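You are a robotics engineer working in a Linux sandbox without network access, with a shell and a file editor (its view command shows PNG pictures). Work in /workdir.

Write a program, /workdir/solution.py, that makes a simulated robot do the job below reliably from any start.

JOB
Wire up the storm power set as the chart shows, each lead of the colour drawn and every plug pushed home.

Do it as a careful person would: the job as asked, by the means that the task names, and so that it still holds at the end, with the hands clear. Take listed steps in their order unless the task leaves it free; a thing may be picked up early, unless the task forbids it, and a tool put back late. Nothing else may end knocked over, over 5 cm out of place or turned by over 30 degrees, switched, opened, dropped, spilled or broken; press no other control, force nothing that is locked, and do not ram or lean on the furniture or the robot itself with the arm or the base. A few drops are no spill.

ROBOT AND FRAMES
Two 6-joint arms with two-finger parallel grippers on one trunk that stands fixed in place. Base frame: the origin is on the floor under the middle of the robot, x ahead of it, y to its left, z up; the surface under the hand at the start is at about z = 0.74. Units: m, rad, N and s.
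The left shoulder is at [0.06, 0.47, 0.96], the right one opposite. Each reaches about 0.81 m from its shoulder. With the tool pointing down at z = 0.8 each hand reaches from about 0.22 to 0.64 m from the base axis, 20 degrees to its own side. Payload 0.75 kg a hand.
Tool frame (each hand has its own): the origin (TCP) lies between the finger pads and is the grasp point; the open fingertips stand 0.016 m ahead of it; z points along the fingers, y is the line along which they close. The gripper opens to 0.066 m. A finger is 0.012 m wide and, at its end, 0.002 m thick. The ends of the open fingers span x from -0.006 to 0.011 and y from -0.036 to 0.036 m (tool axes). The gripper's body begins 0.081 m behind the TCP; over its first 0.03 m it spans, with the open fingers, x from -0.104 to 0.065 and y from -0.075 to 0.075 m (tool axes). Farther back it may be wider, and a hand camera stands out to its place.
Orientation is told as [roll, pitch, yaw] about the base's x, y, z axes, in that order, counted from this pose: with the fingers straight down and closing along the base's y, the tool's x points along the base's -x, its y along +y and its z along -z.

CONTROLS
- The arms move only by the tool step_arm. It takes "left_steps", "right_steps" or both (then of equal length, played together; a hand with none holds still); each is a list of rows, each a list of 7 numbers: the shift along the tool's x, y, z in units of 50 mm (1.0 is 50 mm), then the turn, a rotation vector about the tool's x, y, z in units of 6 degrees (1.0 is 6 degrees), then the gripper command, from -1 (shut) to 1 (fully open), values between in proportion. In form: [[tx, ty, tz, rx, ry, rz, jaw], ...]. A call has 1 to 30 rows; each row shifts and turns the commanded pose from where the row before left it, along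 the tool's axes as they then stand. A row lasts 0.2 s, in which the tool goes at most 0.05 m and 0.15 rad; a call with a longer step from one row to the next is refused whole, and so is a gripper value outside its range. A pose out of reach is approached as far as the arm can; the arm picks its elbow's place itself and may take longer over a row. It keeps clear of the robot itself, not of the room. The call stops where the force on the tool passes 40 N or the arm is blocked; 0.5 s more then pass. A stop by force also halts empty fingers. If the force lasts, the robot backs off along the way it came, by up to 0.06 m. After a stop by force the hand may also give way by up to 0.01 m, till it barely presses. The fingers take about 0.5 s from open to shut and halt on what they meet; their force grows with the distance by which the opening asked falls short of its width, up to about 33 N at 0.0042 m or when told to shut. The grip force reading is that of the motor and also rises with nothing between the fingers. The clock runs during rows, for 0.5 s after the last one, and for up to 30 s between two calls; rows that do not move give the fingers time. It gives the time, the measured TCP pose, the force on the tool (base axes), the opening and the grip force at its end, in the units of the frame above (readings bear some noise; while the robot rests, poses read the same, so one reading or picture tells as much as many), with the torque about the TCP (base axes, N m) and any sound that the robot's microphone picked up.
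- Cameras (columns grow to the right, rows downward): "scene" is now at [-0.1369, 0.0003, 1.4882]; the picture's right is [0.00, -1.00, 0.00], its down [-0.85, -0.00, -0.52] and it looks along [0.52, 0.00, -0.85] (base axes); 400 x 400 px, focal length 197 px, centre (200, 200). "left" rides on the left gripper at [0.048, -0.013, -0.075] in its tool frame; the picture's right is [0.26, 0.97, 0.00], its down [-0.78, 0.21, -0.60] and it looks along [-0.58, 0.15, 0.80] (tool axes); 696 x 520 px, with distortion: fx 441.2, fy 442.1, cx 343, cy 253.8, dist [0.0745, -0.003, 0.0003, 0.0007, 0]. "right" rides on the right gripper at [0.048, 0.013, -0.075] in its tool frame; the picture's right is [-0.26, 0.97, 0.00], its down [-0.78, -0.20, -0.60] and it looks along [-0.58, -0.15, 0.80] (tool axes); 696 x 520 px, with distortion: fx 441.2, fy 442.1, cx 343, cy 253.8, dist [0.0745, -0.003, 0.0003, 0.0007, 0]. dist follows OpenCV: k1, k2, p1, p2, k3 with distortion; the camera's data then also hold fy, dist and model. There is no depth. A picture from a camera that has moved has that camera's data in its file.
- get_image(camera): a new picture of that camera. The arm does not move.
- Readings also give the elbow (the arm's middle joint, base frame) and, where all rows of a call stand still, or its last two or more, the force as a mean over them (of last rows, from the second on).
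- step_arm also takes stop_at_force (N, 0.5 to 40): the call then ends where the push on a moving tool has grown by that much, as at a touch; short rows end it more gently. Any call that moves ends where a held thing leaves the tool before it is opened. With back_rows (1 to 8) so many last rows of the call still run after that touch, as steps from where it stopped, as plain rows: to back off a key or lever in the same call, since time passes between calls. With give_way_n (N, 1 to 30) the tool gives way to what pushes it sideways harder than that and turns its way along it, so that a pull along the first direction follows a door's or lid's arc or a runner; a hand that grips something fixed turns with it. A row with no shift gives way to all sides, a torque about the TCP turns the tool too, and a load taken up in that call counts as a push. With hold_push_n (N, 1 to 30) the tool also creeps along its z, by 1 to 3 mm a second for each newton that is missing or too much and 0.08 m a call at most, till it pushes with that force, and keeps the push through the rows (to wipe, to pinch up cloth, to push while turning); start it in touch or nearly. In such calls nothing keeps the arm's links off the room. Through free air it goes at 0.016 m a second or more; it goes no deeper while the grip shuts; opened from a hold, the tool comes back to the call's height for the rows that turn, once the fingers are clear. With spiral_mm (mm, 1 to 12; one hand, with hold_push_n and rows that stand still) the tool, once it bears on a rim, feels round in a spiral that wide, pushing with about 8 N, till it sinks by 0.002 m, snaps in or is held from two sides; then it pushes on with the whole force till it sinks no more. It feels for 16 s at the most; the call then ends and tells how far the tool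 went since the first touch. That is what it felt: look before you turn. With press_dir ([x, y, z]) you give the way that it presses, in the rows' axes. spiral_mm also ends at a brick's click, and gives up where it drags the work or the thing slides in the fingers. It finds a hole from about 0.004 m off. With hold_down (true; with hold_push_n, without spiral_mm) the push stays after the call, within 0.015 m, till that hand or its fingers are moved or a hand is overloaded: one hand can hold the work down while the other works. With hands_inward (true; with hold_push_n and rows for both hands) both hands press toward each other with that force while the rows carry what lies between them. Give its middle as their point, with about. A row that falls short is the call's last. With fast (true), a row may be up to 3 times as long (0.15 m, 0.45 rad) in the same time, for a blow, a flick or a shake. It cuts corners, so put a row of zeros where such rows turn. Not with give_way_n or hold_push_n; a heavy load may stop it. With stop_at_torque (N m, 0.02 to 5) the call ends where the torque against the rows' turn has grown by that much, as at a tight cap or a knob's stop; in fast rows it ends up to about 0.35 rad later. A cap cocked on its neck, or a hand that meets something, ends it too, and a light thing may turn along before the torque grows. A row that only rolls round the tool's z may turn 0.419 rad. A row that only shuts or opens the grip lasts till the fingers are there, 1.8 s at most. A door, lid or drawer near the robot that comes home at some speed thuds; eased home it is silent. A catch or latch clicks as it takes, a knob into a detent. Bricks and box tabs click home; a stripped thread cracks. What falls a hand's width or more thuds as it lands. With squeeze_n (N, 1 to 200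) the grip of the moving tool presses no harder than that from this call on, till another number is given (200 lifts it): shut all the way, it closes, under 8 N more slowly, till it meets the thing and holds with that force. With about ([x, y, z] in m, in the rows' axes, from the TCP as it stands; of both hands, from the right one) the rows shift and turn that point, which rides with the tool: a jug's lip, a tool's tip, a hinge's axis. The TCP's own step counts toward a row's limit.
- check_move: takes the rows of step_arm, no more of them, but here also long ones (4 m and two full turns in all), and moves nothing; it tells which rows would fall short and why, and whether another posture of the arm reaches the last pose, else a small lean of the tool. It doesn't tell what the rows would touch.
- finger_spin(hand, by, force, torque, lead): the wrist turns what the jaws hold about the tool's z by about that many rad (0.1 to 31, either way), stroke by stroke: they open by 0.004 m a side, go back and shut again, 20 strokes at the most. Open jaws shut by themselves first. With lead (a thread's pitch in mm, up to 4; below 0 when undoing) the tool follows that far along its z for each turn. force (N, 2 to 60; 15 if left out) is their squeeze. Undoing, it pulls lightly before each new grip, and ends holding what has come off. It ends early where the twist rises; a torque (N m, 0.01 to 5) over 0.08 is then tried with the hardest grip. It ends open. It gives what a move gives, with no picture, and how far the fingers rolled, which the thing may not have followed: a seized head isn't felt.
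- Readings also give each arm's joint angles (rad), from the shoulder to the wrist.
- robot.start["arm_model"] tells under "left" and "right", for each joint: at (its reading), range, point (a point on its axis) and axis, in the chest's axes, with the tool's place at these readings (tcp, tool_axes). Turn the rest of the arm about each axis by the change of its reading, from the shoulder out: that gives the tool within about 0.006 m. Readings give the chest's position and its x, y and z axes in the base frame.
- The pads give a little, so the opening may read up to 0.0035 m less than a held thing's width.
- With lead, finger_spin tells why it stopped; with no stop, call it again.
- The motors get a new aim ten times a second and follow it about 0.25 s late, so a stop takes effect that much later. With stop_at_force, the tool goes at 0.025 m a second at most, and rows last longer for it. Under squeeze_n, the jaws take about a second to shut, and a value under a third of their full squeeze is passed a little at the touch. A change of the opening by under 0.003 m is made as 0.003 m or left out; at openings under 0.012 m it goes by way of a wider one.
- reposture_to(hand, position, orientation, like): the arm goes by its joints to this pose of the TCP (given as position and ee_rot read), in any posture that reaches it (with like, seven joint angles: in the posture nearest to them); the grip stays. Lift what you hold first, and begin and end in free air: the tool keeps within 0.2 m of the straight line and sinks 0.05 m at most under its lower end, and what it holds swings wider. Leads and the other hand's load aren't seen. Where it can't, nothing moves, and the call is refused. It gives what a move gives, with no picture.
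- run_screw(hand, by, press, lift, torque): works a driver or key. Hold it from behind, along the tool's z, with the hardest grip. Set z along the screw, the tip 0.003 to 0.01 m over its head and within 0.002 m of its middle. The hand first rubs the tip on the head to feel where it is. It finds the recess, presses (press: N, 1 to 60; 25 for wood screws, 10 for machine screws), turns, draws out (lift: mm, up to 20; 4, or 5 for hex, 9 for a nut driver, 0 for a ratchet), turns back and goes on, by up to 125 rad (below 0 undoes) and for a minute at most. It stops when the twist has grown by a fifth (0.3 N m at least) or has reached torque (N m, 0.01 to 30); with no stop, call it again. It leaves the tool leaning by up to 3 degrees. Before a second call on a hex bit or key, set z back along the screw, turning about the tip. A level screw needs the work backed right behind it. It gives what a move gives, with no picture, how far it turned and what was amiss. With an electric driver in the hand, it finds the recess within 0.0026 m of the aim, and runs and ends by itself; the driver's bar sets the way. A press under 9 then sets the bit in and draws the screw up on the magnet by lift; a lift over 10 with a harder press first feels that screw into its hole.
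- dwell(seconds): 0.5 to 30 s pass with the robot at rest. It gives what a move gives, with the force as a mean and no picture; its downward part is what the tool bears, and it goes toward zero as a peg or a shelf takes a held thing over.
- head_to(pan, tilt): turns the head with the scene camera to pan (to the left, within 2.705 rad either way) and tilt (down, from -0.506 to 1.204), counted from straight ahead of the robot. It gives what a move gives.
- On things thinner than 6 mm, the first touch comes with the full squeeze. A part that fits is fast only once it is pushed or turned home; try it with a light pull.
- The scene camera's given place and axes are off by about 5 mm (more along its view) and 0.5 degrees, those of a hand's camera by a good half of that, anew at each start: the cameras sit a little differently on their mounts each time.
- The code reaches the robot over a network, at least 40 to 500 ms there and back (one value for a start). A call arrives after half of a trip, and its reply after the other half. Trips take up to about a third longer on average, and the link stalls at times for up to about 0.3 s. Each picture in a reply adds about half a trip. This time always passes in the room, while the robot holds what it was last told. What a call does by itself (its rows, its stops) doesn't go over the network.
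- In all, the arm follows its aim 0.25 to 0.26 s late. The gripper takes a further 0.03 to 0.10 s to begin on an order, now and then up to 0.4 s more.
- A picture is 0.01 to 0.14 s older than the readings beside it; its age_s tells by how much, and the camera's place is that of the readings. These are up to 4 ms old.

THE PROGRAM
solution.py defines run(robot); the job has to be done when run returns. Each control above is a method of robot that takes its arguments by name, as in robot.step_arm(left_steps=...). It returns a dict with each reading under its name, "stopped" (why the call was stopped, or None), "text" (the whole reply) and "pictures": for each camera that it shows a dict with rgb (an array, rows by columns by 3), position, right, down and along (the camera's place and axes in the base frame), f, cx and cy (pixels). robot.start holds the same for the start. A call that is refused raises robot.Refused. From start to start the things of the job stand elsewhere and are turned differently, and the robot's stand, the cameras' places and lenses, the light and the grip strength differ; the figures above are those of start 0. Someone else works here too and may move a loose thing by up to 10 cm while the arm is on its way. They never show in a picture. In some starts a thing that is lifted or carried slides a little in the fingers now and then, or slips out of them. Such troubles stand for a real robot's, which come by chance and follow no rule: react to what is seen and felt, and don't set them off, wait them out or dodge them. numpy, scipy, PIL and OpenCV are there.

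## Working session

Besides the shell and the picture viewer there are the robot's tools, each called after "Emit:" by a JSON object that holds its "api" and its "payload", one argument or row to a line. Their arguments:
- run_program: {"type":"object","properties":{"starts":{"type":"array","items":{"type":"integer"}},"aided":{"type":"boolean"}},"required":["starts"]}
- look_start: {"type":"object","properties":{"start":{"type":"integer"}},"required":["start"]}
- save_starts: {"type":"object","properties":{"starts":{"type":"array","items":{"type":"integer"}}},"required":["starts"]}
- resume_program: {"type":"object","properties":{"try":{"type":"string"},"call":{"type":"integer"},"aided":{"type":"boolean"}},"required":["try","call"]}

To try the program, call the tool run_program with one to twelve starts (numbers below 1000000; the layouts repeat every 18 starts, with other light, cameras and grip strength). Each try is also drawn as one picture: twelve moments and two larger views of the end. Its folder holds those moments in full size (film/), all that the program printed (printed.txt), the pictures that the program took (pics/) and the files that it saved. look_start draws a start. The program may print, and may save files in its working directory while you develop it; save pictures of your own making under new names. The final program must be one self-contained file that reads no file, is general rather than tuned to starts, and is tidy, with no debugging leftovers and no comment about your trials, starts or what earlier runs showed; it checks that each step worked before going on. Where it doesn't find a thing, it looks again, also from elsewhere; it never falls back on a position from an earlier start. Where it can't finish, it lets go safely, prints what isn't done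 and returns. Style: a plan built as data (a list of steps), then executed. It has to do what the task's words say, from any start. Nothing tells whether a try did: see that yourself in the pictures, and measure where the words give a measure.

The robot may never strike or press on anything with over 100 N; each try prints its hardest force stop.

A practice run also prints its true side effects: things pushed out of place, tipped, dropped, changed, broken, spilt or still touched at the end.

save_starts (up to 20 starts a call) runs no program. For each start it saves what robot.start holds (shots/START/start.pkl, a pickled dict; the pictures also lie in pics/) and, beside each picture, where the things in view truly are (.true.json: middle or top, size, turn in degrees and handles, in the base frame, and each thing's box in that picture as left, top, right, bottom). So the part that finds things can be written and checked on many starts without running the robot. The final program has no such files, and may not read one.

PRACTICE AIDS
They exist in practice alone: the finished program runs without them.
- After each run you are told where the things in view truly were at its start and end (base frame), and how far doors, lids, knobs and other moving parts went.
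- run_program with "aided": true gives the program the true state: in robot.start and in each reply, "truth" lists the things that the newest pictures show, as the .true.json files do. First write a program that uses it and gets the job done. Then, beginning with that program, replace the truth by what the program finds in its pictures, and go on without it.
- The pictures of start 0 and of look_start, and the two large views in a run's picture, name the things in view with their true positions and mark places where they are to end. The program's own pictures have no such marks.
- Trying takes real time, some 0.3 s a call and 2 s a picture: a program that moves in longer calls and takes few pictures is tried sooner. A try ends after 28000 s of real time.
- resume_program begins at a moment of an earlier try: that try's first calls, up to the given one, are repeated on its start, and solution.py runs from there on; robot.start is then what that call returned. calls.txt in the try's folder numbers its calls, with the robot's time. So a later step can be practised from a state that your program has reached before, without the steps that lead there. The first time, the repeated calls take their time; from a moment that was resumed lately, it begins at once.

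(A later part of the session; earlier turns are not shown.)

View /workdir/v/scene0.png

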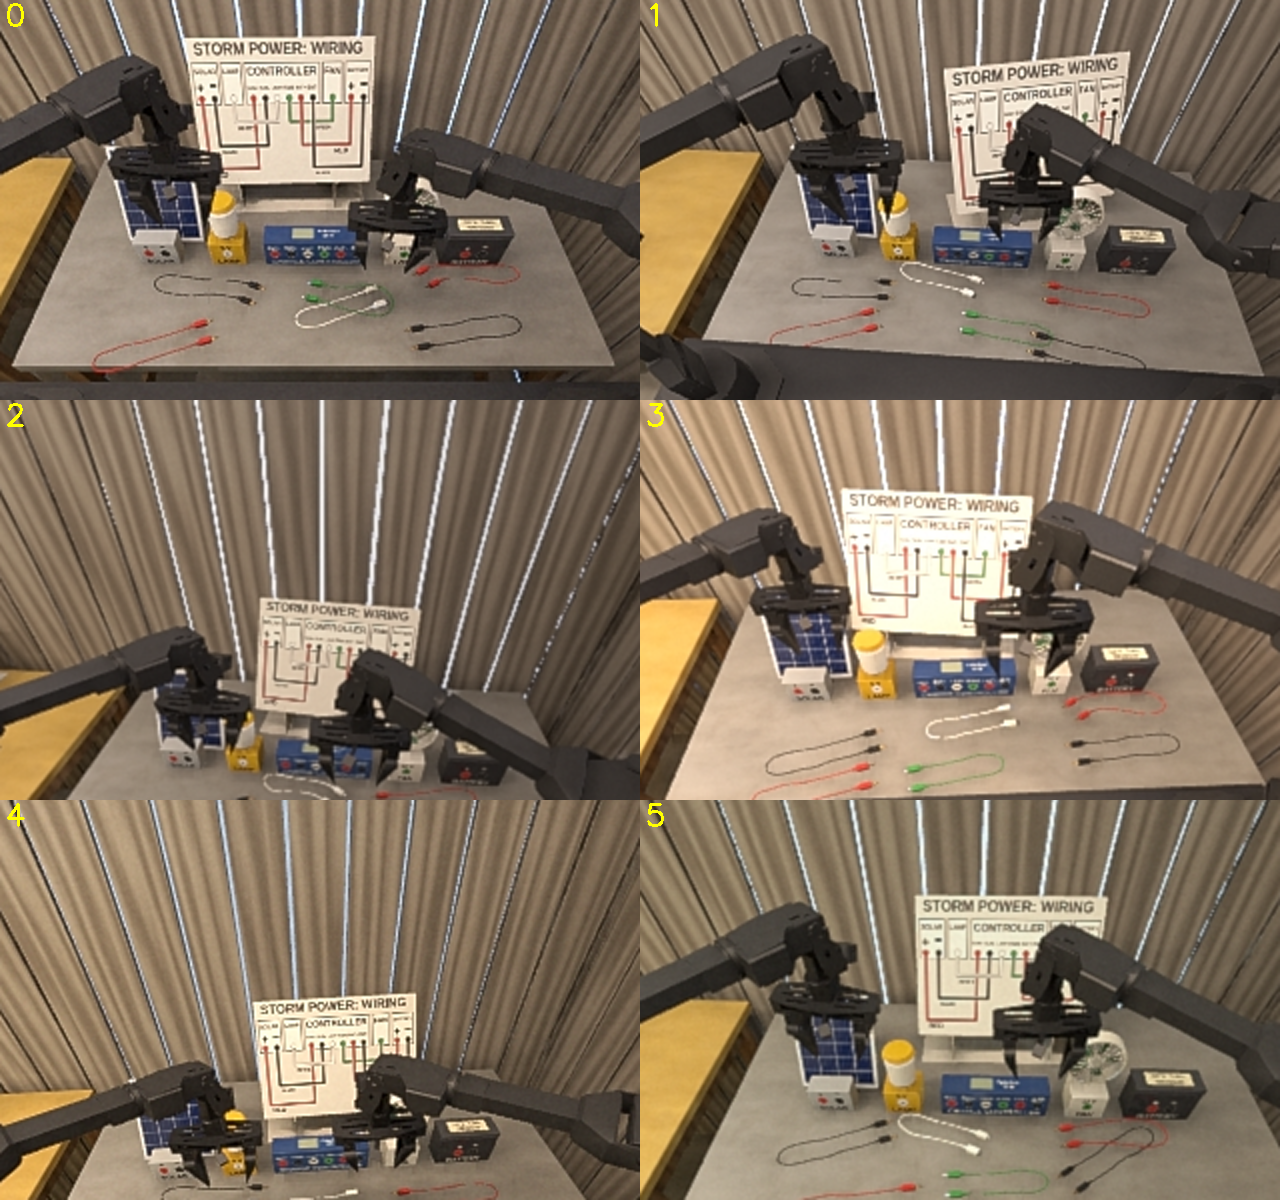

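View /workdir/v/scene1.png

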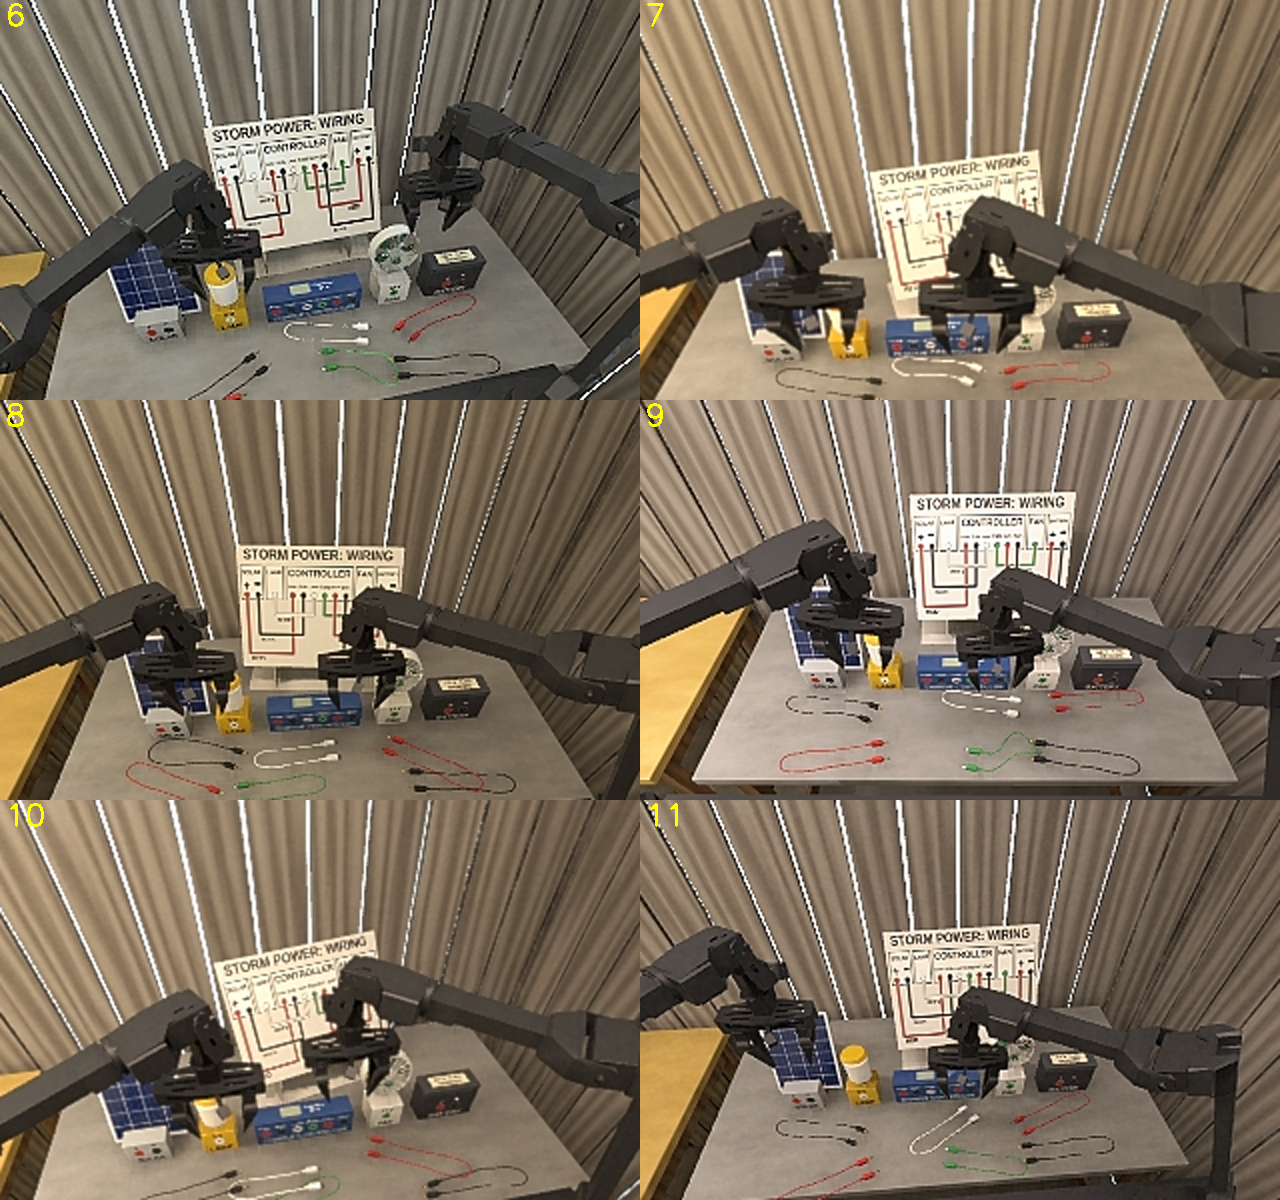

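View /workdir/v/scene2.png

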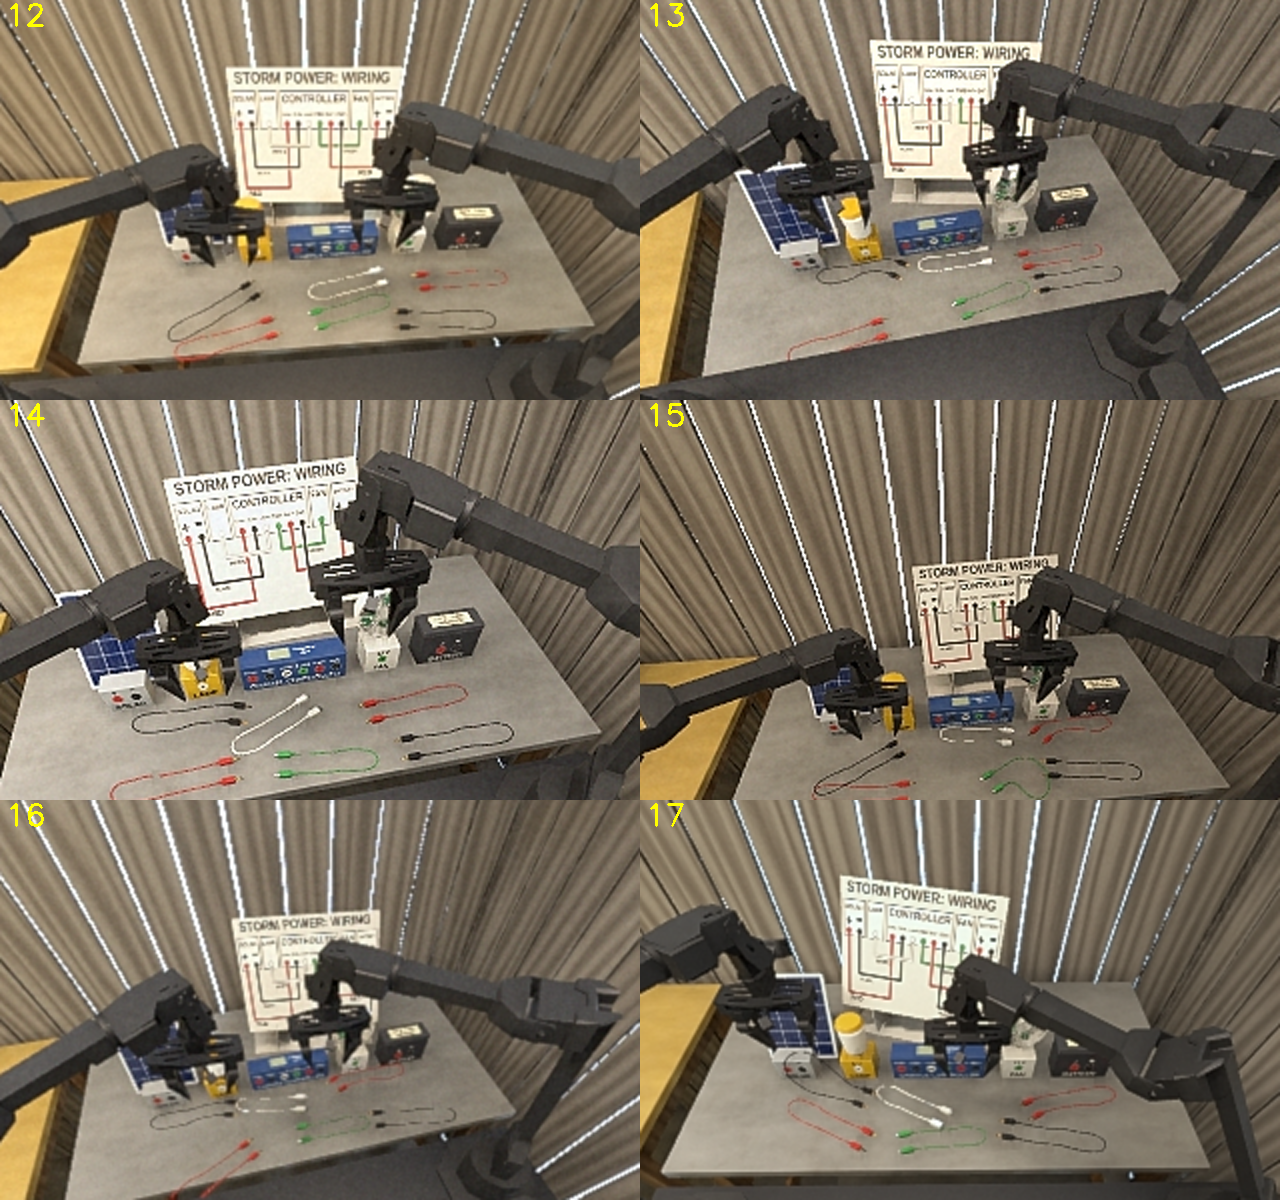

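```bash
cd /workdir; python3 -c "
import json,pickle,numpy as np
for i in range(18):
    T={}
    for c in ['scene','left','right']:
        for t in json.load(open(f'shots/{i}/pics/000_{c}.true.json'))['things']:
            T[(t['name'],tuple(t['centre']))]=t
    s=pickle.load(open(f'shots/{i}/start.pkl','rb'))
    print(i, s['chest position'], s['chest axes'], s['head pan, tilt'], s['pictures']['scene']['position'], s['pictures']['scene']['f'], s['pictures']['left']['f'], s['pictures']['right']['f'], s['arm_model']['left']['point'][1])
    for k,t in sorted(T.items()):
        if 'lead' not in k[0]: print('   ',k,t.get('size'),t.get('yaw'),t.get('tilt'))
"
```

```text
0 [0.0002, -0.0, 0.96] [[1.0, -0.0002, 0.0], [0.0002, 1.0, 0.0], [0.0, 0.0, 1.0]] [0.003, 1.023] [-1.3690e-01  3.0000e-04  1.4882e+00] 197.0 441.2 441.2 [0.06, 0.47, 0.0]
    ('black plug', (0.428, 0.163, 0.746)) [0.013, 0.013, 0.054] 159.0 90
    ('black plug', (0.473, 0.145, 0.746)) [0.013, 0.013, 0.054] 159.0 90
    ('green plug', (0.434, 0.009, 0.746)) [0.013, 0.013, 0.048] -13.0 90
    ('green plug', (0.481, -0.002, 0.746)) [0.013, 0.013, 0.048] -13.0 90
    ('red plug', (0.319, 0.241, 0.746)) [0.013, 0.013, 0.054] -160.0 90
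    ('red plug', (0.364, 0.257, 0.746)) [0.013, 0.013, 0.054] -160.0 90
    ('red plug', (0.479, -0.285, 0.746)) [0.013, 0.013, 0.054] 30.0 90
    ('red plug', (0.521, -0.26, 0.746)) [0.013, 0.013, 0.054] 30.0 90
    ('white plug', (0.418, -0.15, 0.746)) [0.016, 0.013, 0.047] -160.0 90
    ('white plug', (0.463, -0.133, 0.746)) [0.013, 0.013, 0.048] -159.0 90
1 [0.0002, -0.0001, 0.9601] [[1.0, 0.0, 0.0], [0.0, 1.0, 0.0], [0.0, 0.0, 1.0]] [0.08, 1.063] [-0.1399  0.0054  1.4854] 180.8 441.2 441.2 [0.06, 0.47, 0.0]
    ('black plug', (0.371, 0.237, 0.746)) [0.013, 0.013, 0.054] -179.0 90
    ('black plug', (0.419, 0.238, 0.746)) [0.013, 0.013, 0.054] -179.0 90
    ('green plug', (0.336, 0.014, 0.746)) [0.013, 0.013, 0.048] -7.0 90
    ('red plug', (0.28, 0.249, 0.746)) [0.013, 0.013, 0.054] -161.0 90
    ('red plug', (0.326, 0.264, 0.746)) [0.013, 0.013, 0.054] -161.0 90
    ('red plug', (0.391, -0.182, 0.746)) [0.013, 0.013, 0.054] -7.0 90
    ('red plug', (0.438, -0.187, 0.746)) [0.013, 0.013, 0.054] -7.0 90
    ('white plug', (0.399, 0.027, 0.746)) [0.016, 0.013, 0.047] 158.0 90
    ('white plug', (0.444, 0.009, 0.746)) [0.013, 0.013, 0.048] 158.0 90
    ('wiring chart', (0.724, -0.111, 0.918)) [0.42, 0.193, 0.355] -75.0 0
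2 [0.0002, -0.0001, 0.9601] [[1.0, -0.0002, 0.0], [0.0002, 1.0, 0.0], [0.0, 0.0, 1.0]] [0.072, 0.759] [-0.1221  0.0062  1.5088] 188.1 441.2 441.2 [0.06, 0.47, 0.0]
    ('black plug', (0.414, 0.207, 0.746)) [0.013, 0.013, 0.054] -152.0 90
    ('black plug', (0.448, 0.243, 0.746)) [0.013, 0.013, 0.054] -166.0 90
    ('green plug', (0.331, 0.107, 0.746)) [0.013, 0.013, 0.048] -18.0 90
    ('green plug', (0.377, 0.093, 0.746)) [0.013, 0.013, 0.048] -18.0 90
    ('red plug', (0.307, 0.22, 0.746)) [0.013, 0.013, 0.054] -180.0 90
    ('red plug', (0.356, 0.221, 0.746)) [0.013, 0.013, 0.054] -176.0 90
    ('red plug', (0.441, -0.111, 0.746)) [0.013, 0.013, 0.054] 11.0 90
    ('red plug', (0.488, -0.102, 0.746)) [0.013, 0.013, 0.054] 11.0 90
    ('white plug', (0.455, 0.035, 0.746)) [0.016, 0.013, 0.047] 142.0 90
    ('white plug', (0.493, 0.006, 0.746)) [0.013, 0.013, 0.048] 142.0 90
3 [-0.0002, -0.0001, 0.9599] [[1.0, 0.0, 0.0], [0.0, 1.0, 0.0], [0.0, 0.0, 1.0]] [-0.047, 0.979] [-0.1342 -0.0035  1.4912] 189.5 441.2 441.2 [0.06, 0.47, 0.0]
    ('black plug', (0.289, -0.306, 0.746)) [0.013, 0.013, 0.054] 6.0 90
    ('black plug', (0.337, -0.3, 0.746)) [0.013, 0.013, 0.054] 6.0 90
    ('black plug', (0.343, 0.163, 0.746)) [0.013, 0.013, 0.054] -165.0 90
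    ('black plug', (0.39, 0.175, 0.746)) [0.013, 0.013, 0.054] -165.0 90
    ('red plug', (0.25, 0.174, 0.746)) [0.013, 0.013, 0.054] -167.0 90
    ('red plug', (0.297, 0.185, 0.746)) [0.013, 0.013, 0.054] -167.0 90
    ('red plug', (0.46, -0.312, 0.746)) [0.013, 0.013, 0.054] 29.0 90
    ('white plug', (0.402, -0.154, 0.746)) [0.016, 0.013, 0.047] -169.0 90
    ('white plug', (0.449, -0.146, 0.746)) [0.013, 0.013, 0.048] -169.0 90
    ('wiring chart', (0.723, 0.01, 0.918)) [0.42, 0.193, 0.355] -97.0 0
4 [0.0001, 0.0001, 0.9599] [[1.0, 0.0, 0.0], [0.0, 1.0, 0.0], [0.0, 0.0, 1.0]] [-0.079, 0.77] [-0.1226 -0.0066  1.5079] 188.8 441.2 441.2 [0.06, 0.47, 0.0]
    ('black plug', (0.449, 0.12, 0.746)) [0.013, 0.013, 0.054] 175.0 90
    ('black plug', (0.497, 0.116, 0.746)) [0.013, 0.013, 0.054] 175.0 90
    ('green plug', (0.334, 0.039, 0.746)) [0.013, 0.013, 0.048] 5.0 90
    ('green plug', (0.382, 0.043, 0.746)) [0.013, 0.013, 0.048] 5.0 90
    ('red plug', (0.288, 0.167, 0.746)) [0.013, 0.013, 0.054] -179.0 90
    ('red plug', (0.336, 0.167, 0.746)) [0.013, 0.013, 0.054] -179.0 90
    ('red plug', (0.405, -0.251, 0.746)) [0.013, 0.013, 0.054] 4.0 90
    ('red plug', (0.453, -0.248, 0.746)) [0.013, 0.013, 0.054] 4.0 90
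    ('white plug', (0.411, -0.127, 0.746)) [0.016, 0.013, 0.047] -173.0 90
    ('white plug', (0.459, -0.121, 0.746)) [0.013, 0.013, 0.048] -173.0 90
5 [0.0, 0.0, 0.96] [[1.0, -0.0002, 0.0], [0.0002, 1.0, 0.0], [0.0, 0.0, 1.0]] [0.03, 0.935] [-0.1314  0.0023  1.4945] 203.8 441.2 441.2 [0.06, 0.47, 0.0]
    ('black plug', (0.298, -0.234, 0.746)) [0.013, 0.013, 0.054] 36.0 90
    ('black plug', (0.412, 0.197, 0.746)) [0.013, 0.013, 0.054] -160.0 90
    ('black plug', (0.457, 0.214, 0.746)) [0.013, 0.013, 0.054] -160.0 90
    ('green plug', (0.274, 0.032, 0.746)) [0.013, 0.013, 0.048] 6.0 90
    ('red plug', (0.239, 0.121, 0.746)) [0.013, 0.013, 0.054] -171.0 90
    ('red plug', (0.287, 0.128, 0.746)) [0.013, 0.013, 0.054] -171.0 90
    ('red plug', (0.41, -0.227, 0.746)) [0.013, 0.013, 0.054] 13.0 90
    ('red plug', (0.457, -0.216, 0.746)) [0.013, 0.013, 0.054] 13.0 90
    ('white plug', (0.387, -0.002, 0.746)) [0.016, 0.013, 0.047] 154.0 90
    ('white plug', (0.43, -0.023, 0.746)) [0.013, 0.013, 0.048] 154.0 90
6 [-0.0001, 0.0, 0.9602] [[1.0, -0.0002, 0.0], [0.0002, 1.0, 0.0], [0.0, 0.0, 1.0]] [-0.22, 0.932] [-0.133  -0.0166  1.4948] 186.2 441.2 441.2 [0.06, 0.47, 0.0]
    ('black plug', (0.265, -0.312, 0.746)) [0.013, 0.013, 0.054] -9.0 90
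    ('black plug', (0.353, 0.007, 0.746)) [0.013, 0.013, 0.054] -151.0 90
    ('black plug', (0.395, 0.03, 0.746)) [0.013, 0.013, 0.054] -150.0 90
    ('green plug', (0.372, -0.155, 0.746)) [0.013, 0.013, 0.048] -3.0 90
    ('red plug', (0.244, 0.072, 0.746)) [0.013, 0.013, 0.054] -172.0 90
    ('red plug', (0.294, 0.075, 0.747)) [0.013, 0.013, 0.054] -174.0 89
    ('red plug', (0.408, -0.355, 0.746)) [0.013, 0.013, 0.054] 33.0 90
    ('wiring chart', (0.771, -0.17, 0.918)) [0.42, 0.193, 0.355] -87.0 0
7 [-0.0, -0.0002, 0.9598] [[1.0, -0.0002, 0.0], [0.0002, 1.0, 0.0], [0.0, 0.0, 1.0]] [-0.065, 0.819] [-0.125  -0.0052  1.5038] 198.5 441.2 441.2 [0.06, 0.47, 0.0]
    ('black plug', (0.422, 0.159, 0.746)) [0.013, 0.013, 0.054] 166.0 90
    ('black plug', (0.469, 0.147, 0.746)) [0.013, 0.013, 0.054] 166.0 90
    ('green plug', (0.303, -0.033, 0.746)) [0.013, 0.013, 0.048] -20.0 90
    ('green plug', (0.348, -0.05, 0.746)) [0.013, 0.013, 0.048] -20.0 90
    ('red plug', (0.315, 0.174, 0.746)) [0.013, 0.013, 0.054] 175.0 90
    ('red plug', (0.363, 0.17, 0.746)) [0.013, 0.013, 0.054] 175.0 90
    ('red plug', (0.436, -0.181, 0.746)) [0.013, 0.013, 0.054] 17.0 90
    ('red plug', (0.482, -0.167, 0.746)) [0.013, 0.013, 0.054] 17.0 90
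    ('white plug', (0.455, -0.064, 0.746)) [0.016, 0.013, 0.047] 149.0 90
    ('white plug', (0.496, -0.09, 0.746)) [0.013, 0.013, 0.048] 149.0 90
8 [0.0001, 0.0001, 0.9601] [[1.0, -0.0002, 0.0], [0.0002, 1.0, 0.0], [0.0, 0.0, 1.0]] [-0.087, 0.909] [-0.1301 -0.0066  1.4965] 178.6 441.2 441.2 [0.06, 0.47, 0.0]
    ('black plug', (0.281, -0.283, 0.746)) [0.013, 0.013, 0.054] -6.0 90
    ('black plug', (0.388, 0.173, 0.746)) [0.013, 0.013, 0.054] 157.0 90
    ('black plug', (0.433, 0.155, 0.746)) [0.013, 0.013, 0.054] 157.0 90
    ('green plug', (0.329, 0.141, 0.746)) [0.013, 0.013, 0.048] 5.0 90
    ('red plug', (0.279, 0.229, 0.746)) [0.013, 0.013, 0.054] 153.0 90
    ('red plug', (0.322, 0.208, 0.746)) [0.013, 0.013, 0.054] 153.0 90
    ('red plug', (0.397, -0.231, 0.746)) [0.013, 0.013, 0.054] -32.0 90
    ('red plug', (0.433, -0.263, 0.746)) [0.013, 0.013, 0.054] -31.0 90
    ('white plug', (0.39, -0.085, 0.746)) [0.016, 0.013, 0.047] -177.0 90
    ('white plug', (0.438, -0.082, 0.746)) [0.013, 0.013, 0.048] -176.0 90
9 [0.0001, -0.0001, 0.9601] [[1.0, 0.0, 0.0], [0.0, 1.0, 0.0], [0.0, 0.0, 1.0]] [0.002, 0.977] [-0.1339  0.      1.4914] 177.9 441.2 441.2 [0.06, 0.47, 0.0]
    ('black plug', (0.315, -0.182, 0.746)) [0.013, 0.013, 0.054] -10.0 90
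    ('black plug', (0.362, -0.19, 0.746)) [0.013, 0.013, 0.054] -10.0 90
    ('black plug', (0.436, 0.258, 0.746)) [0.013, 0.013, 0.054] 156.0 90
    ('black plug', (0.48, 0.239, 0.746)) [0.013, 0.013, 0.054] 156.0 90
    ('green plug', (0.338, -0.028, 0.746)) [0.013, 0.013, 0.048] -10.0 90
    ('red plug', (0.361, 0.215, 0.746)) [0.013, 0.013, 0.054] -171.0 90
    ('white plug', (0.455, -0.129, 0.746)) [0.016, 0.013, 0.047] 168.0 90
    ('white plug', (0.502, -0.14, 0.746)) [0.013, 0.013, 0.048] 168.0 90
10 [0.0001, 0.0001, 0.96] [[1.0, 0.0, 0.0], [0.0, 1.0, 0.0], [0.0, 0.0, 1.0]] [-0.199, 0.881] [-0.1297 -0.0155  1.4987] 189.1 441.2 441.2 [0.06, 0.47, 0.0]
    ('black plug', (0.368, 0.085, 0.747)) [0.013, 0.013, 0.054] -175.0 89
    ('black plug', (0.414, 0.094, 0.746)) [0.013, 0.013, 0.054] -173.0 90
    ('green plug', (0.266, 0.029, 0.746)) [0.013, 0.013, 0.048] 19.0 90
    ('green plug', (0.311, 0.045, 0.746)) [0.013, 0.013, 0.048] 19.0 90
    ('red plug', (0.253, 0.155, 0.746)) [0.013, 0.013, 0.054] 159.0 90
    ('red plug', (0.295, 0.143, 0.746)) [0.013, 0.013, 0.054] 168.0 90
    ('red plug', (0.406, -0.254, 0.746)) [0.013, 0.013, 0.054] -26.0 90
    ('red plug', (0.449, -0.276, 0.746)) [0.013, 0.013, 0.054] -28.0 90
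    ('white plug', (0.339, -0.093, 0.747)) [0.016, 0.013, 0.047] 179.0 88
    ('white plug', (0.388, -0.095, 0.746)) [0.013, 0.013, 0.048] 179.0 90
11 [-0.0001, -0.0001, 0.9602] [[1.0, -0.0002, 0.0], [0.0002, 1.0, 0.0], [0.0, 0.0, 1.0]] [-0.077, 0.953] [-0.1326 -0.0058  1.4933] 165.8 441.2 441.2 [0.06, 0.47, 0.0]
    ('black plug', (0.305, -0.231, 0.746)) [0.013, 0.013, 0.054] 4.0 90
    ('black plug', (0.353, -0.228, 0.746)) [0.013, 0.013, 0.054] 4.0 90
    ('black plug', (0.407, 0.243, 0.746)) [0.013, 0.013, 0.054] 153.0 90
    ('black plug', (0.45, 0.221, 0.746)) [0.013, 0.013, 0.054] 153.0 90
    ('green plug', (0.358, -0.031, 0.746)) [0.013, 0.013, 0.048] -14.0 90
    ('red plug', (0.4, -0.244, 0.746)) [0.013, 0.013, 0.054] 24.0 90
    ('white plug', (0.458, -0.098, 0.746)) [0.016, 0.013, 0.047] -145.0 90
    ('white plug', (0.497, -0.07, 0.746)) [0.013, 0.013, 0.048] -145.0 90
    ('wiring chart', (0.776, -0.101, 0.918)) [0.42, 0.193, 0.355] -88.0 0
12 [0.0001, 0.0, 0.9601] [[1.0, -0.0002, 0.0], [0.0002, 1.0, 0.0], [0.0, 0.0, 1.0]] [-0.086, 1.063] [-0.1398 -0.0058  1.4855] 171.5 441.2 441.2 [0.06, 0.47, 0.0]
    ('black plug', (0.291, -0.255, 0.746)) [0.013, 0.013, 0.054] -4.0 90
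    ('black plug', (0.339, -0.258, 0.746)) [0.013, 0.013, 0.054] -4.0 90
    ('black plug', (0.421, 0.118, 0.746)) [0.013, 0.013, 0.054] -148.0 90
    ('black plug', (0.461, 0.144, 0.746)) [0.013, 0.013, 0.054] -147.0 90
    ('green plug', (0.358, -0.038, 0.746)) [0.013, 0.013, 0.048] 15.0 90
    ('red plug', (0.343, 0.087, 0.746)) [0.013, 0.013, 0.054] -167.0 90
    ('red plug', (0.409, -0.336, 0.746)) [0.013, 0.013, 0.054] 1.0 90
    ('red plug', (0.457, -0.335, 0.746)) [0.013, 0.013, 0.054] 1.0 90
    ('white plug', (0.435, -0.223, 0.746)) [0.016, 0.013, 0.047] -169.0 90
    ('white plug', (0.482, -0.214, 0.746)) [0.013, 0.013, 0.048] -169.0 90
13 [0.0001, 0.0001, 0.9599] [[1.0, -0.0002, 0.0], [0.0002, 1.0, 0.0], [0.0, 0.0, 1.0]] [-0.215, 1.129] [-0.1458 -0.0133  1.4811] 157.5 441.2 441.2 [0.06, 0.47, 0.0]
    ('black plug', (0.289, -0.352, 0.746)) [0.013, 0.013, 0.054] -1.0 90
    ('black plug', (0.337, -0.352, 0.746)) [0.013, 0.013, 0.054] -1.0 90
    ('black plug', (0.424, 0.048, 0.746)) [0.013, 0.013, 0.054] 144.0 90
    ('black plug', (0.463, 0.019, 0.746)) [0.013, 0.013, 0.054] 144.0 90
    ('red plug', (0.376, -0.331, 0.746)) [0.013, 0.013, 0.054] 0.0 90
    ('red plug', (0.424, -0.331, 0.746)) [0.013, 0.013, 0.054] 0.0 90
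    ('white plug', (0.417, -0.222, 0.746)) [0.016, 0.013, 0.047] 178.0 90
    ('white plug', (0.465, -0.224, 0.746)) [0.013, 0.013, 0.048] 178.0 90
    ('wiring chart', (0.763, -0.202, 0.918)) [0.42, 0.193, 0.355] -103.0 0
14 [-0.0, -0.0001, 0.9601] [[1.0, -0.0002, 0.0], [0.0002, 1.0, 0.0], [0.0, 0.0, 1.0]] [-0.209, 0.97] [-0.1351 -0.0152  1.4919] 207.5 441.2 441.2 [0.06, 0.47, 0.0]
    ('black plug', (0.453, 0.053, 0.746)) [0.013, 0.013, 0.054] 162.0 90
    ('black plug', (0.498, 0.038, 0.746)) [0.013, 0.013, 0.054] 162.0 90
    ('green plug', (0.295, -0.034, 0.746)) [0.013, 0.013, 0.048] -6.0 90
    ('green plug', (0.343, -0.04, 0.746)) [0.013, 0.013, 0.048] -6.0 90
    ('red plug', (0.304, 0.079, 0.746)) [0.013, 0.013, 0.054] -178.0 90
    ('red plug', (0.352, 0.08, 0.746)) [0.013, 0.013, 0.054] -178.0 90
    ('red plug', (0.394, -0.259, 0.746)) [0.013, 0.013, 0.054] 5.0 90
    ('red plug', (0.442, -0.255, 0.746)) [0.013, 0.013, 0.054] 5.0 90
    ('white plug', (0.442, -0.124, 0.746)) [0.016, 0.013, 0.047] -154.0 90
    ('white plug', (0.486, -0.103, 0.746)) [0.013, 0.013, 0.048] -154.0 90
15 [-0.0001, 0.0002, 0.9598] [[1.0, -0.0002, 0.0], [0.0002, 1.0, 0.0], [0.0, 0.0, 1.0]] [-0.101, 0.878] [-0.1284 -0.0079  1.4989] 166.0 441.2 441.2 [0.06, 0.47, 0.0]
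    ('black plug', (0.452, 0.114, 0.746)) [0.013, 0.013, 0.054] -155.0 90
    ('black plug', (0.494, 0.137, 0.746)) [0.013, 0.013, 0.054] -153.0 90
    ('green plug', (0.314, -0.142, 0.746)) [0.013, 0.013, 0.048] 27.0 90
    ('green plug', (0.357, -0.12, 0.746)) [0.013, 0.013, 0.048] 27.0 90
    ('red plug', (0.305, 0.103, 0.746)) [0.013, 0.013, 0.054] 175.0 90
    ('red plug', (0.353, 0.102, 0.746)) [0.013, 0.013, 0.054] 180.0 90
    ('red plug', (0.463, -0.312, 0.746)) [0.013, 0.013, 0.054] 38.0 90
    ('red plug', (0.5, -0.282, 0.746)) [0.013, 0.013, 0.054] 38.0 90
    ('white plug', (0.463, -0.191, 0.746)) [0.016, 0.013, 0.047] 165.0 90
    ('white plug', (0.509, -0.203, 0.746)) [0.013, 0.013, 0.048] 165.0 90
16 [-0.0002, 0.0001, 0.9601] [[1.0, 0.0, 0.0], [0.0, 1.0, 0.0], [0.0, 0.0, 1.0]] [-0.253, 1.025] [-0.1392 -0.0176  1.4881] 152.3 441.2 441.2 [0.06, 0.47, 0.0]
    ('black plug', (0.314, -0.318, 0.746)) [0.013, 0.013, 0.054] -9.0 90
    ('black plug', (0.466, 0.107, 0.746)) [0.013, 0.013, 0.054] 165.0 90
    ('black plug', (0.512, 0.095, 0.746)) [0.013, 0.013, 0.054] 165.0 90
    ('green plug', (0.321, -0.095, 0.746)) [0.013, 0.013, 0.048] 0.0 90
    ('green plug', (0.369, -0.095, 0.746)) [0.013, 0.013, 0.048] 0.0 90
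    ('red plug', (0.35, 0.075, 0.746)) [0.013, 0.013, 0.054] -153.0 90
    ('red plug', (0.479, -0.252, 0.746)) [0.013, 0.013, 0.054] 22.0 90
    ('red plug', (0.524, -0.234, 0.746)) [0.013, 0.013, 0.054] 22.0 90
    ('white plug', (0.432, -0.105, 0.746)) [0.016, 0.013, 0.047] 166.0 90
    ('white plug', (0.479, -0.116, 0.746)) [0.013, 0.013, 0.048] 166.0 90
17 [0.0002, 0.0001, 0.96] [[1.0, -0.0002, 0.0], [0.0002, 1.0, 0.0], [0.0, 0.0, 1.0]] [-0.014, 1.011] [-1.362e-01 -1.000e-03  1.489e+00] 180.9 441.2 441.2 [0.06, 0.47, 0.0]
    ('black plug', (0.346, -0.12, 0.746)) [0.013, 0.013, 0.054] -11.0 90
    ('black plug', (0.394, -0.128, 0.746)) [0.013, 0.013, 0.054] -11.0 90
    ('black plug', (0.452, 0.258, 0.746)) [0.013, 0.013, 0.054] 156.0 90
    ('black plug', (0.496, 0.238, 0.746)) [0.013, 0.013, 0.054] 156.0 90
    ('red plug', (0.364, 0.223, 0.746)) [0.013, 0.013, 0.054] 151.0 90
    ('red plug', (0.411, -0.204, 0.746)) [0.013, 0.013, 0.054] 27.0 90
    ('white plug', (0.388, 0.054, 0.746)) [0.016, 0.013, 0.047] 150.0 90
    ('white plug', (0.429, 0.03, 0.746)) [0.013, 0.013, 0.048] 150.0 90
    ('wiring chart', (0.779, 0.095, 0.918)) [0.42, 0.193, 0.355] -106.0 0
```

```bash
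cd /workdir; python3 -c "
import pickle, cv2, numpy as np
ims=[]
for i in [1,2,3,4,5,6]:
  for c in ['right','left']:
    s=pickle.load(open(f'shots/{i}/start.pkl','rb'))
    im=s['pictures'][c]['rgb'][::-1,::-1,::-1].copy()
    cv2.putText(im,str(i)+c,(5,25),0,1,(0,255,255),2)
    ims.append(im)
for k in range(2):
    g=np.vstack([np.hstack(ims[k*6+j*2:k*6+j*2+2][::-1]) for j in range(3)])
    cv2.imwrite(f'v/hand{k}.png',g)
"
```

```text
(no output)
```

View /workdir/v/hand0.png

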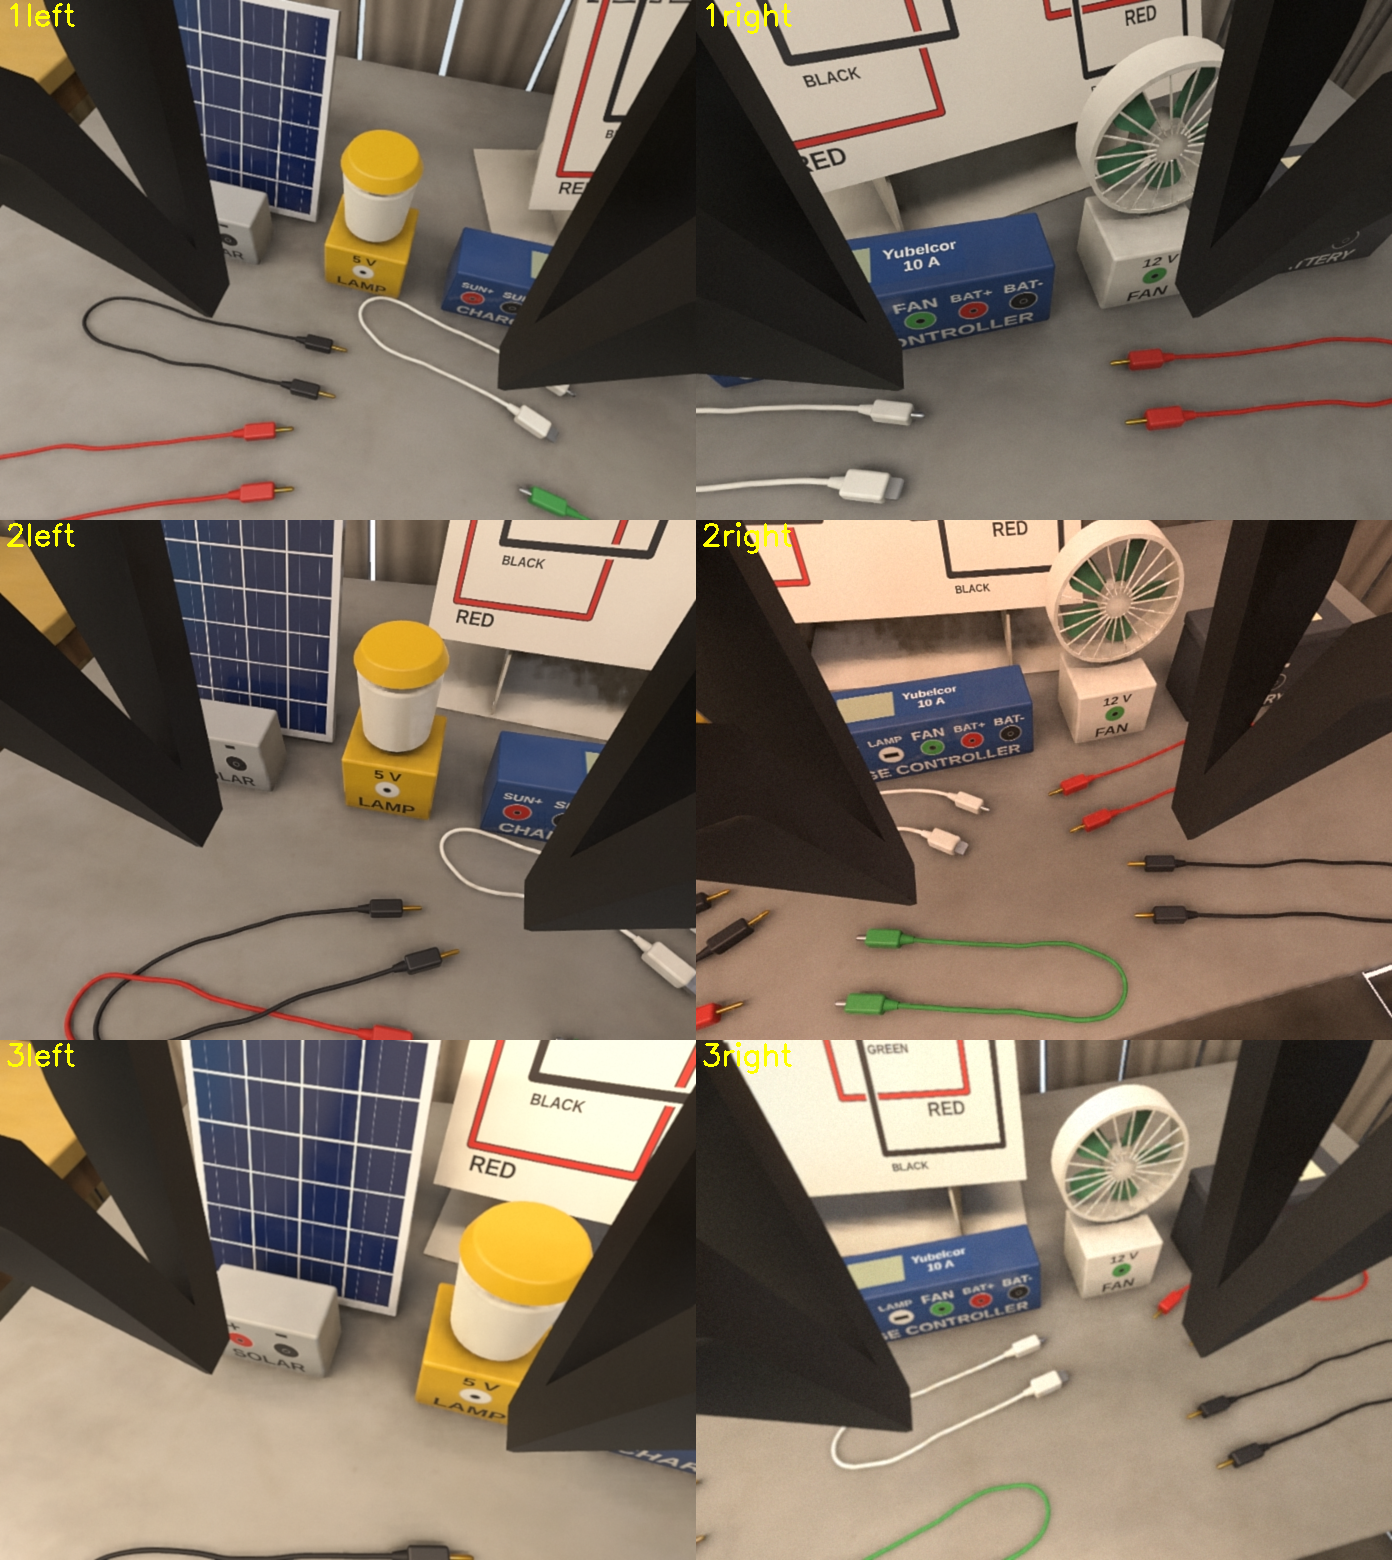

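View /workdir/v/hand1.png

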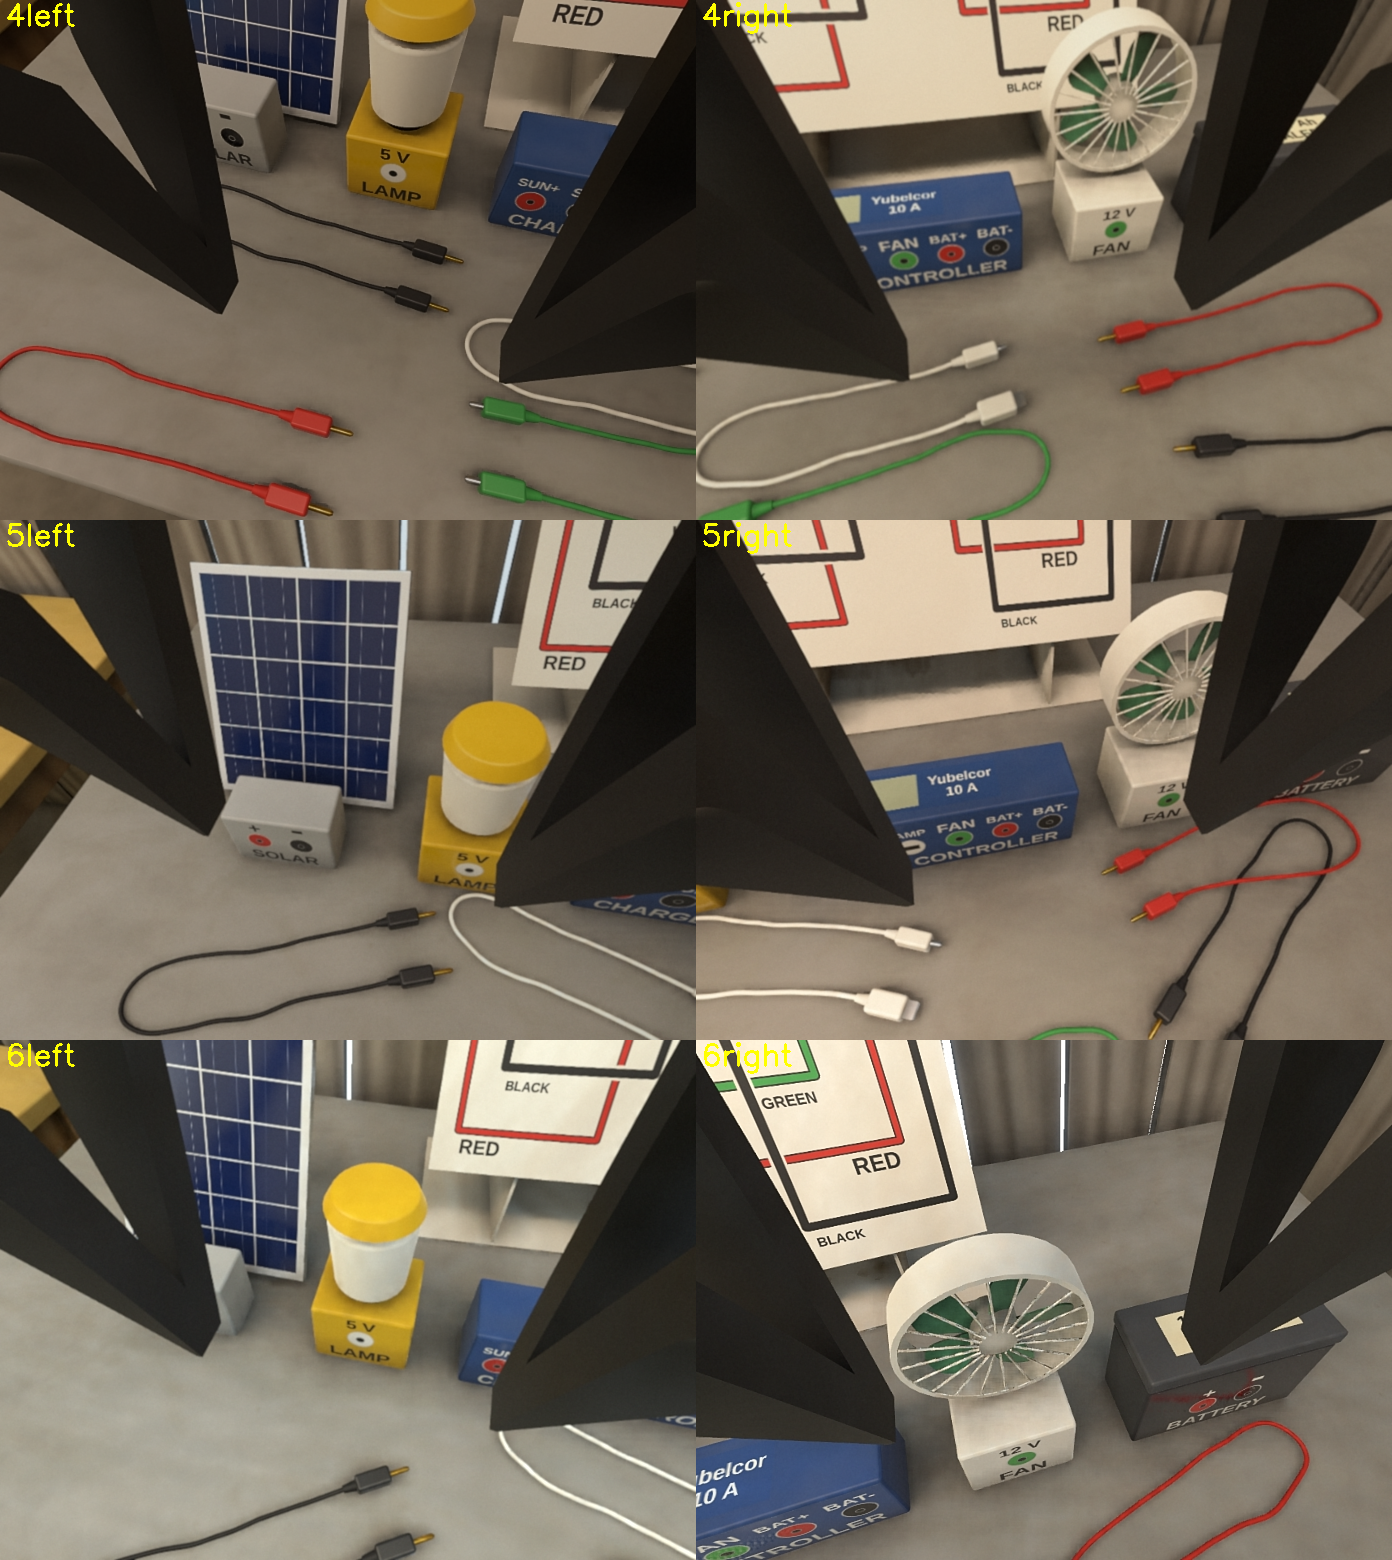

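```bash
cd /workdir; cat > solution.py <<'EOF'
import numpy as np, time, os
from scipy.spatial.transform import Rotation as Rot
R0=np.diag([-1.,1,-1])
def rot(rpy): return Rot.from_euler('xyz',rpy).as_matrix()@R0
def rows_to(p,R,p1,R1,jaw,step=0.03,ang=0.12,hold=2):
    rv=Rot.from_matrix(R.T@R1).as_rotvec()
    n=int(max(1,np.ceil(np.linalg.norm(p1-p)/step),np.ceil(np.linalg.norm(rv)/ang)))
    rows=[]
    for i in range(n):
        Ri=R@Rot.from_rotvec(rv*i/n).as_matrix()
        rows.append(list(Ri.T@(p1-p)/n/0.05)+list(rv/n/np.radians(6))+[jaw])
    return rows+[[0,0,0,0,0,0,jaw]]*hold
def show(r,tag):
    print('---',tag,'wall',round(time.time()%10000,1),{k:v for k,v in r.items() if k not in('pictures','text','arm_model','truth')}, list(r.get('pictures',{}).keys()))
def run(robot):
    print(os.getcwd(), os.listdir('.'))
    r=robot.start
    print(r.get('truth'))
    st={h:(np.array(r[h+'_position']),rot(r[h+'_ee_rot'])) for h in('left','right')}
    def go(h,p,rpy,jaw=1):
        p=np.array(p,float);R=rot(rpy)
        rows=rows_to(*st[h],p,R,jaw)
        for i in range(0,len(rows),30):
            r=robot.step_arm(**{h+'_steps':rows[i:i+30]})
        st[h]=(p,R)
        print('GO',h,p,rpy,'->',r[h+'_position'],r[h+'_ee_rot'],r[h+'_contact_force'],r['clock'],r['stopped'],round(time.time()%10000,1),list(r.get('pictures',{}).keys()))
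        return r
    r=go('left',[0.30,0.45,1.0],[0,0,0]); show(r,'a'); print(r['text'])
    r=go('right',[0.30,-0.45,1.0],[0,0,0])
    r=robot.get_image(camera='scene'); show(r,'img'); print(r['text'])
    for k in range(3):
        r=robot.step_arm(left_steps=[[0,0,0,0,0,0,1]]*2); print(r['left_position'],r['left_ee_rot'],r['clock'])
    r=go('right',[0.40,-0.05,1.0],[0,-0.7,0])
    r=robot.get_image(camera='right')
    r=go('right',[0.40,0.0,0.85],[0,-0.5,0],-1)
    r=robot.get_image(camera='right')
    r=go('right',[0.30,-0.15,0.90],[0,-0.3,1.3],1)
    r=go('left',[0.33,0.15,0.85],[0,0,0],-1)
    r=robot.get_image(camera='right')
    r=robot.get_image(camera='left')
    r=robot.get_image(camera='scene')
    r=robot.check_move(left_steps=[[0,0,0,0,-5,0,1],[0,0,10,0,0,0,1]]); print(r)
EOF
```

```text
(no output)
```

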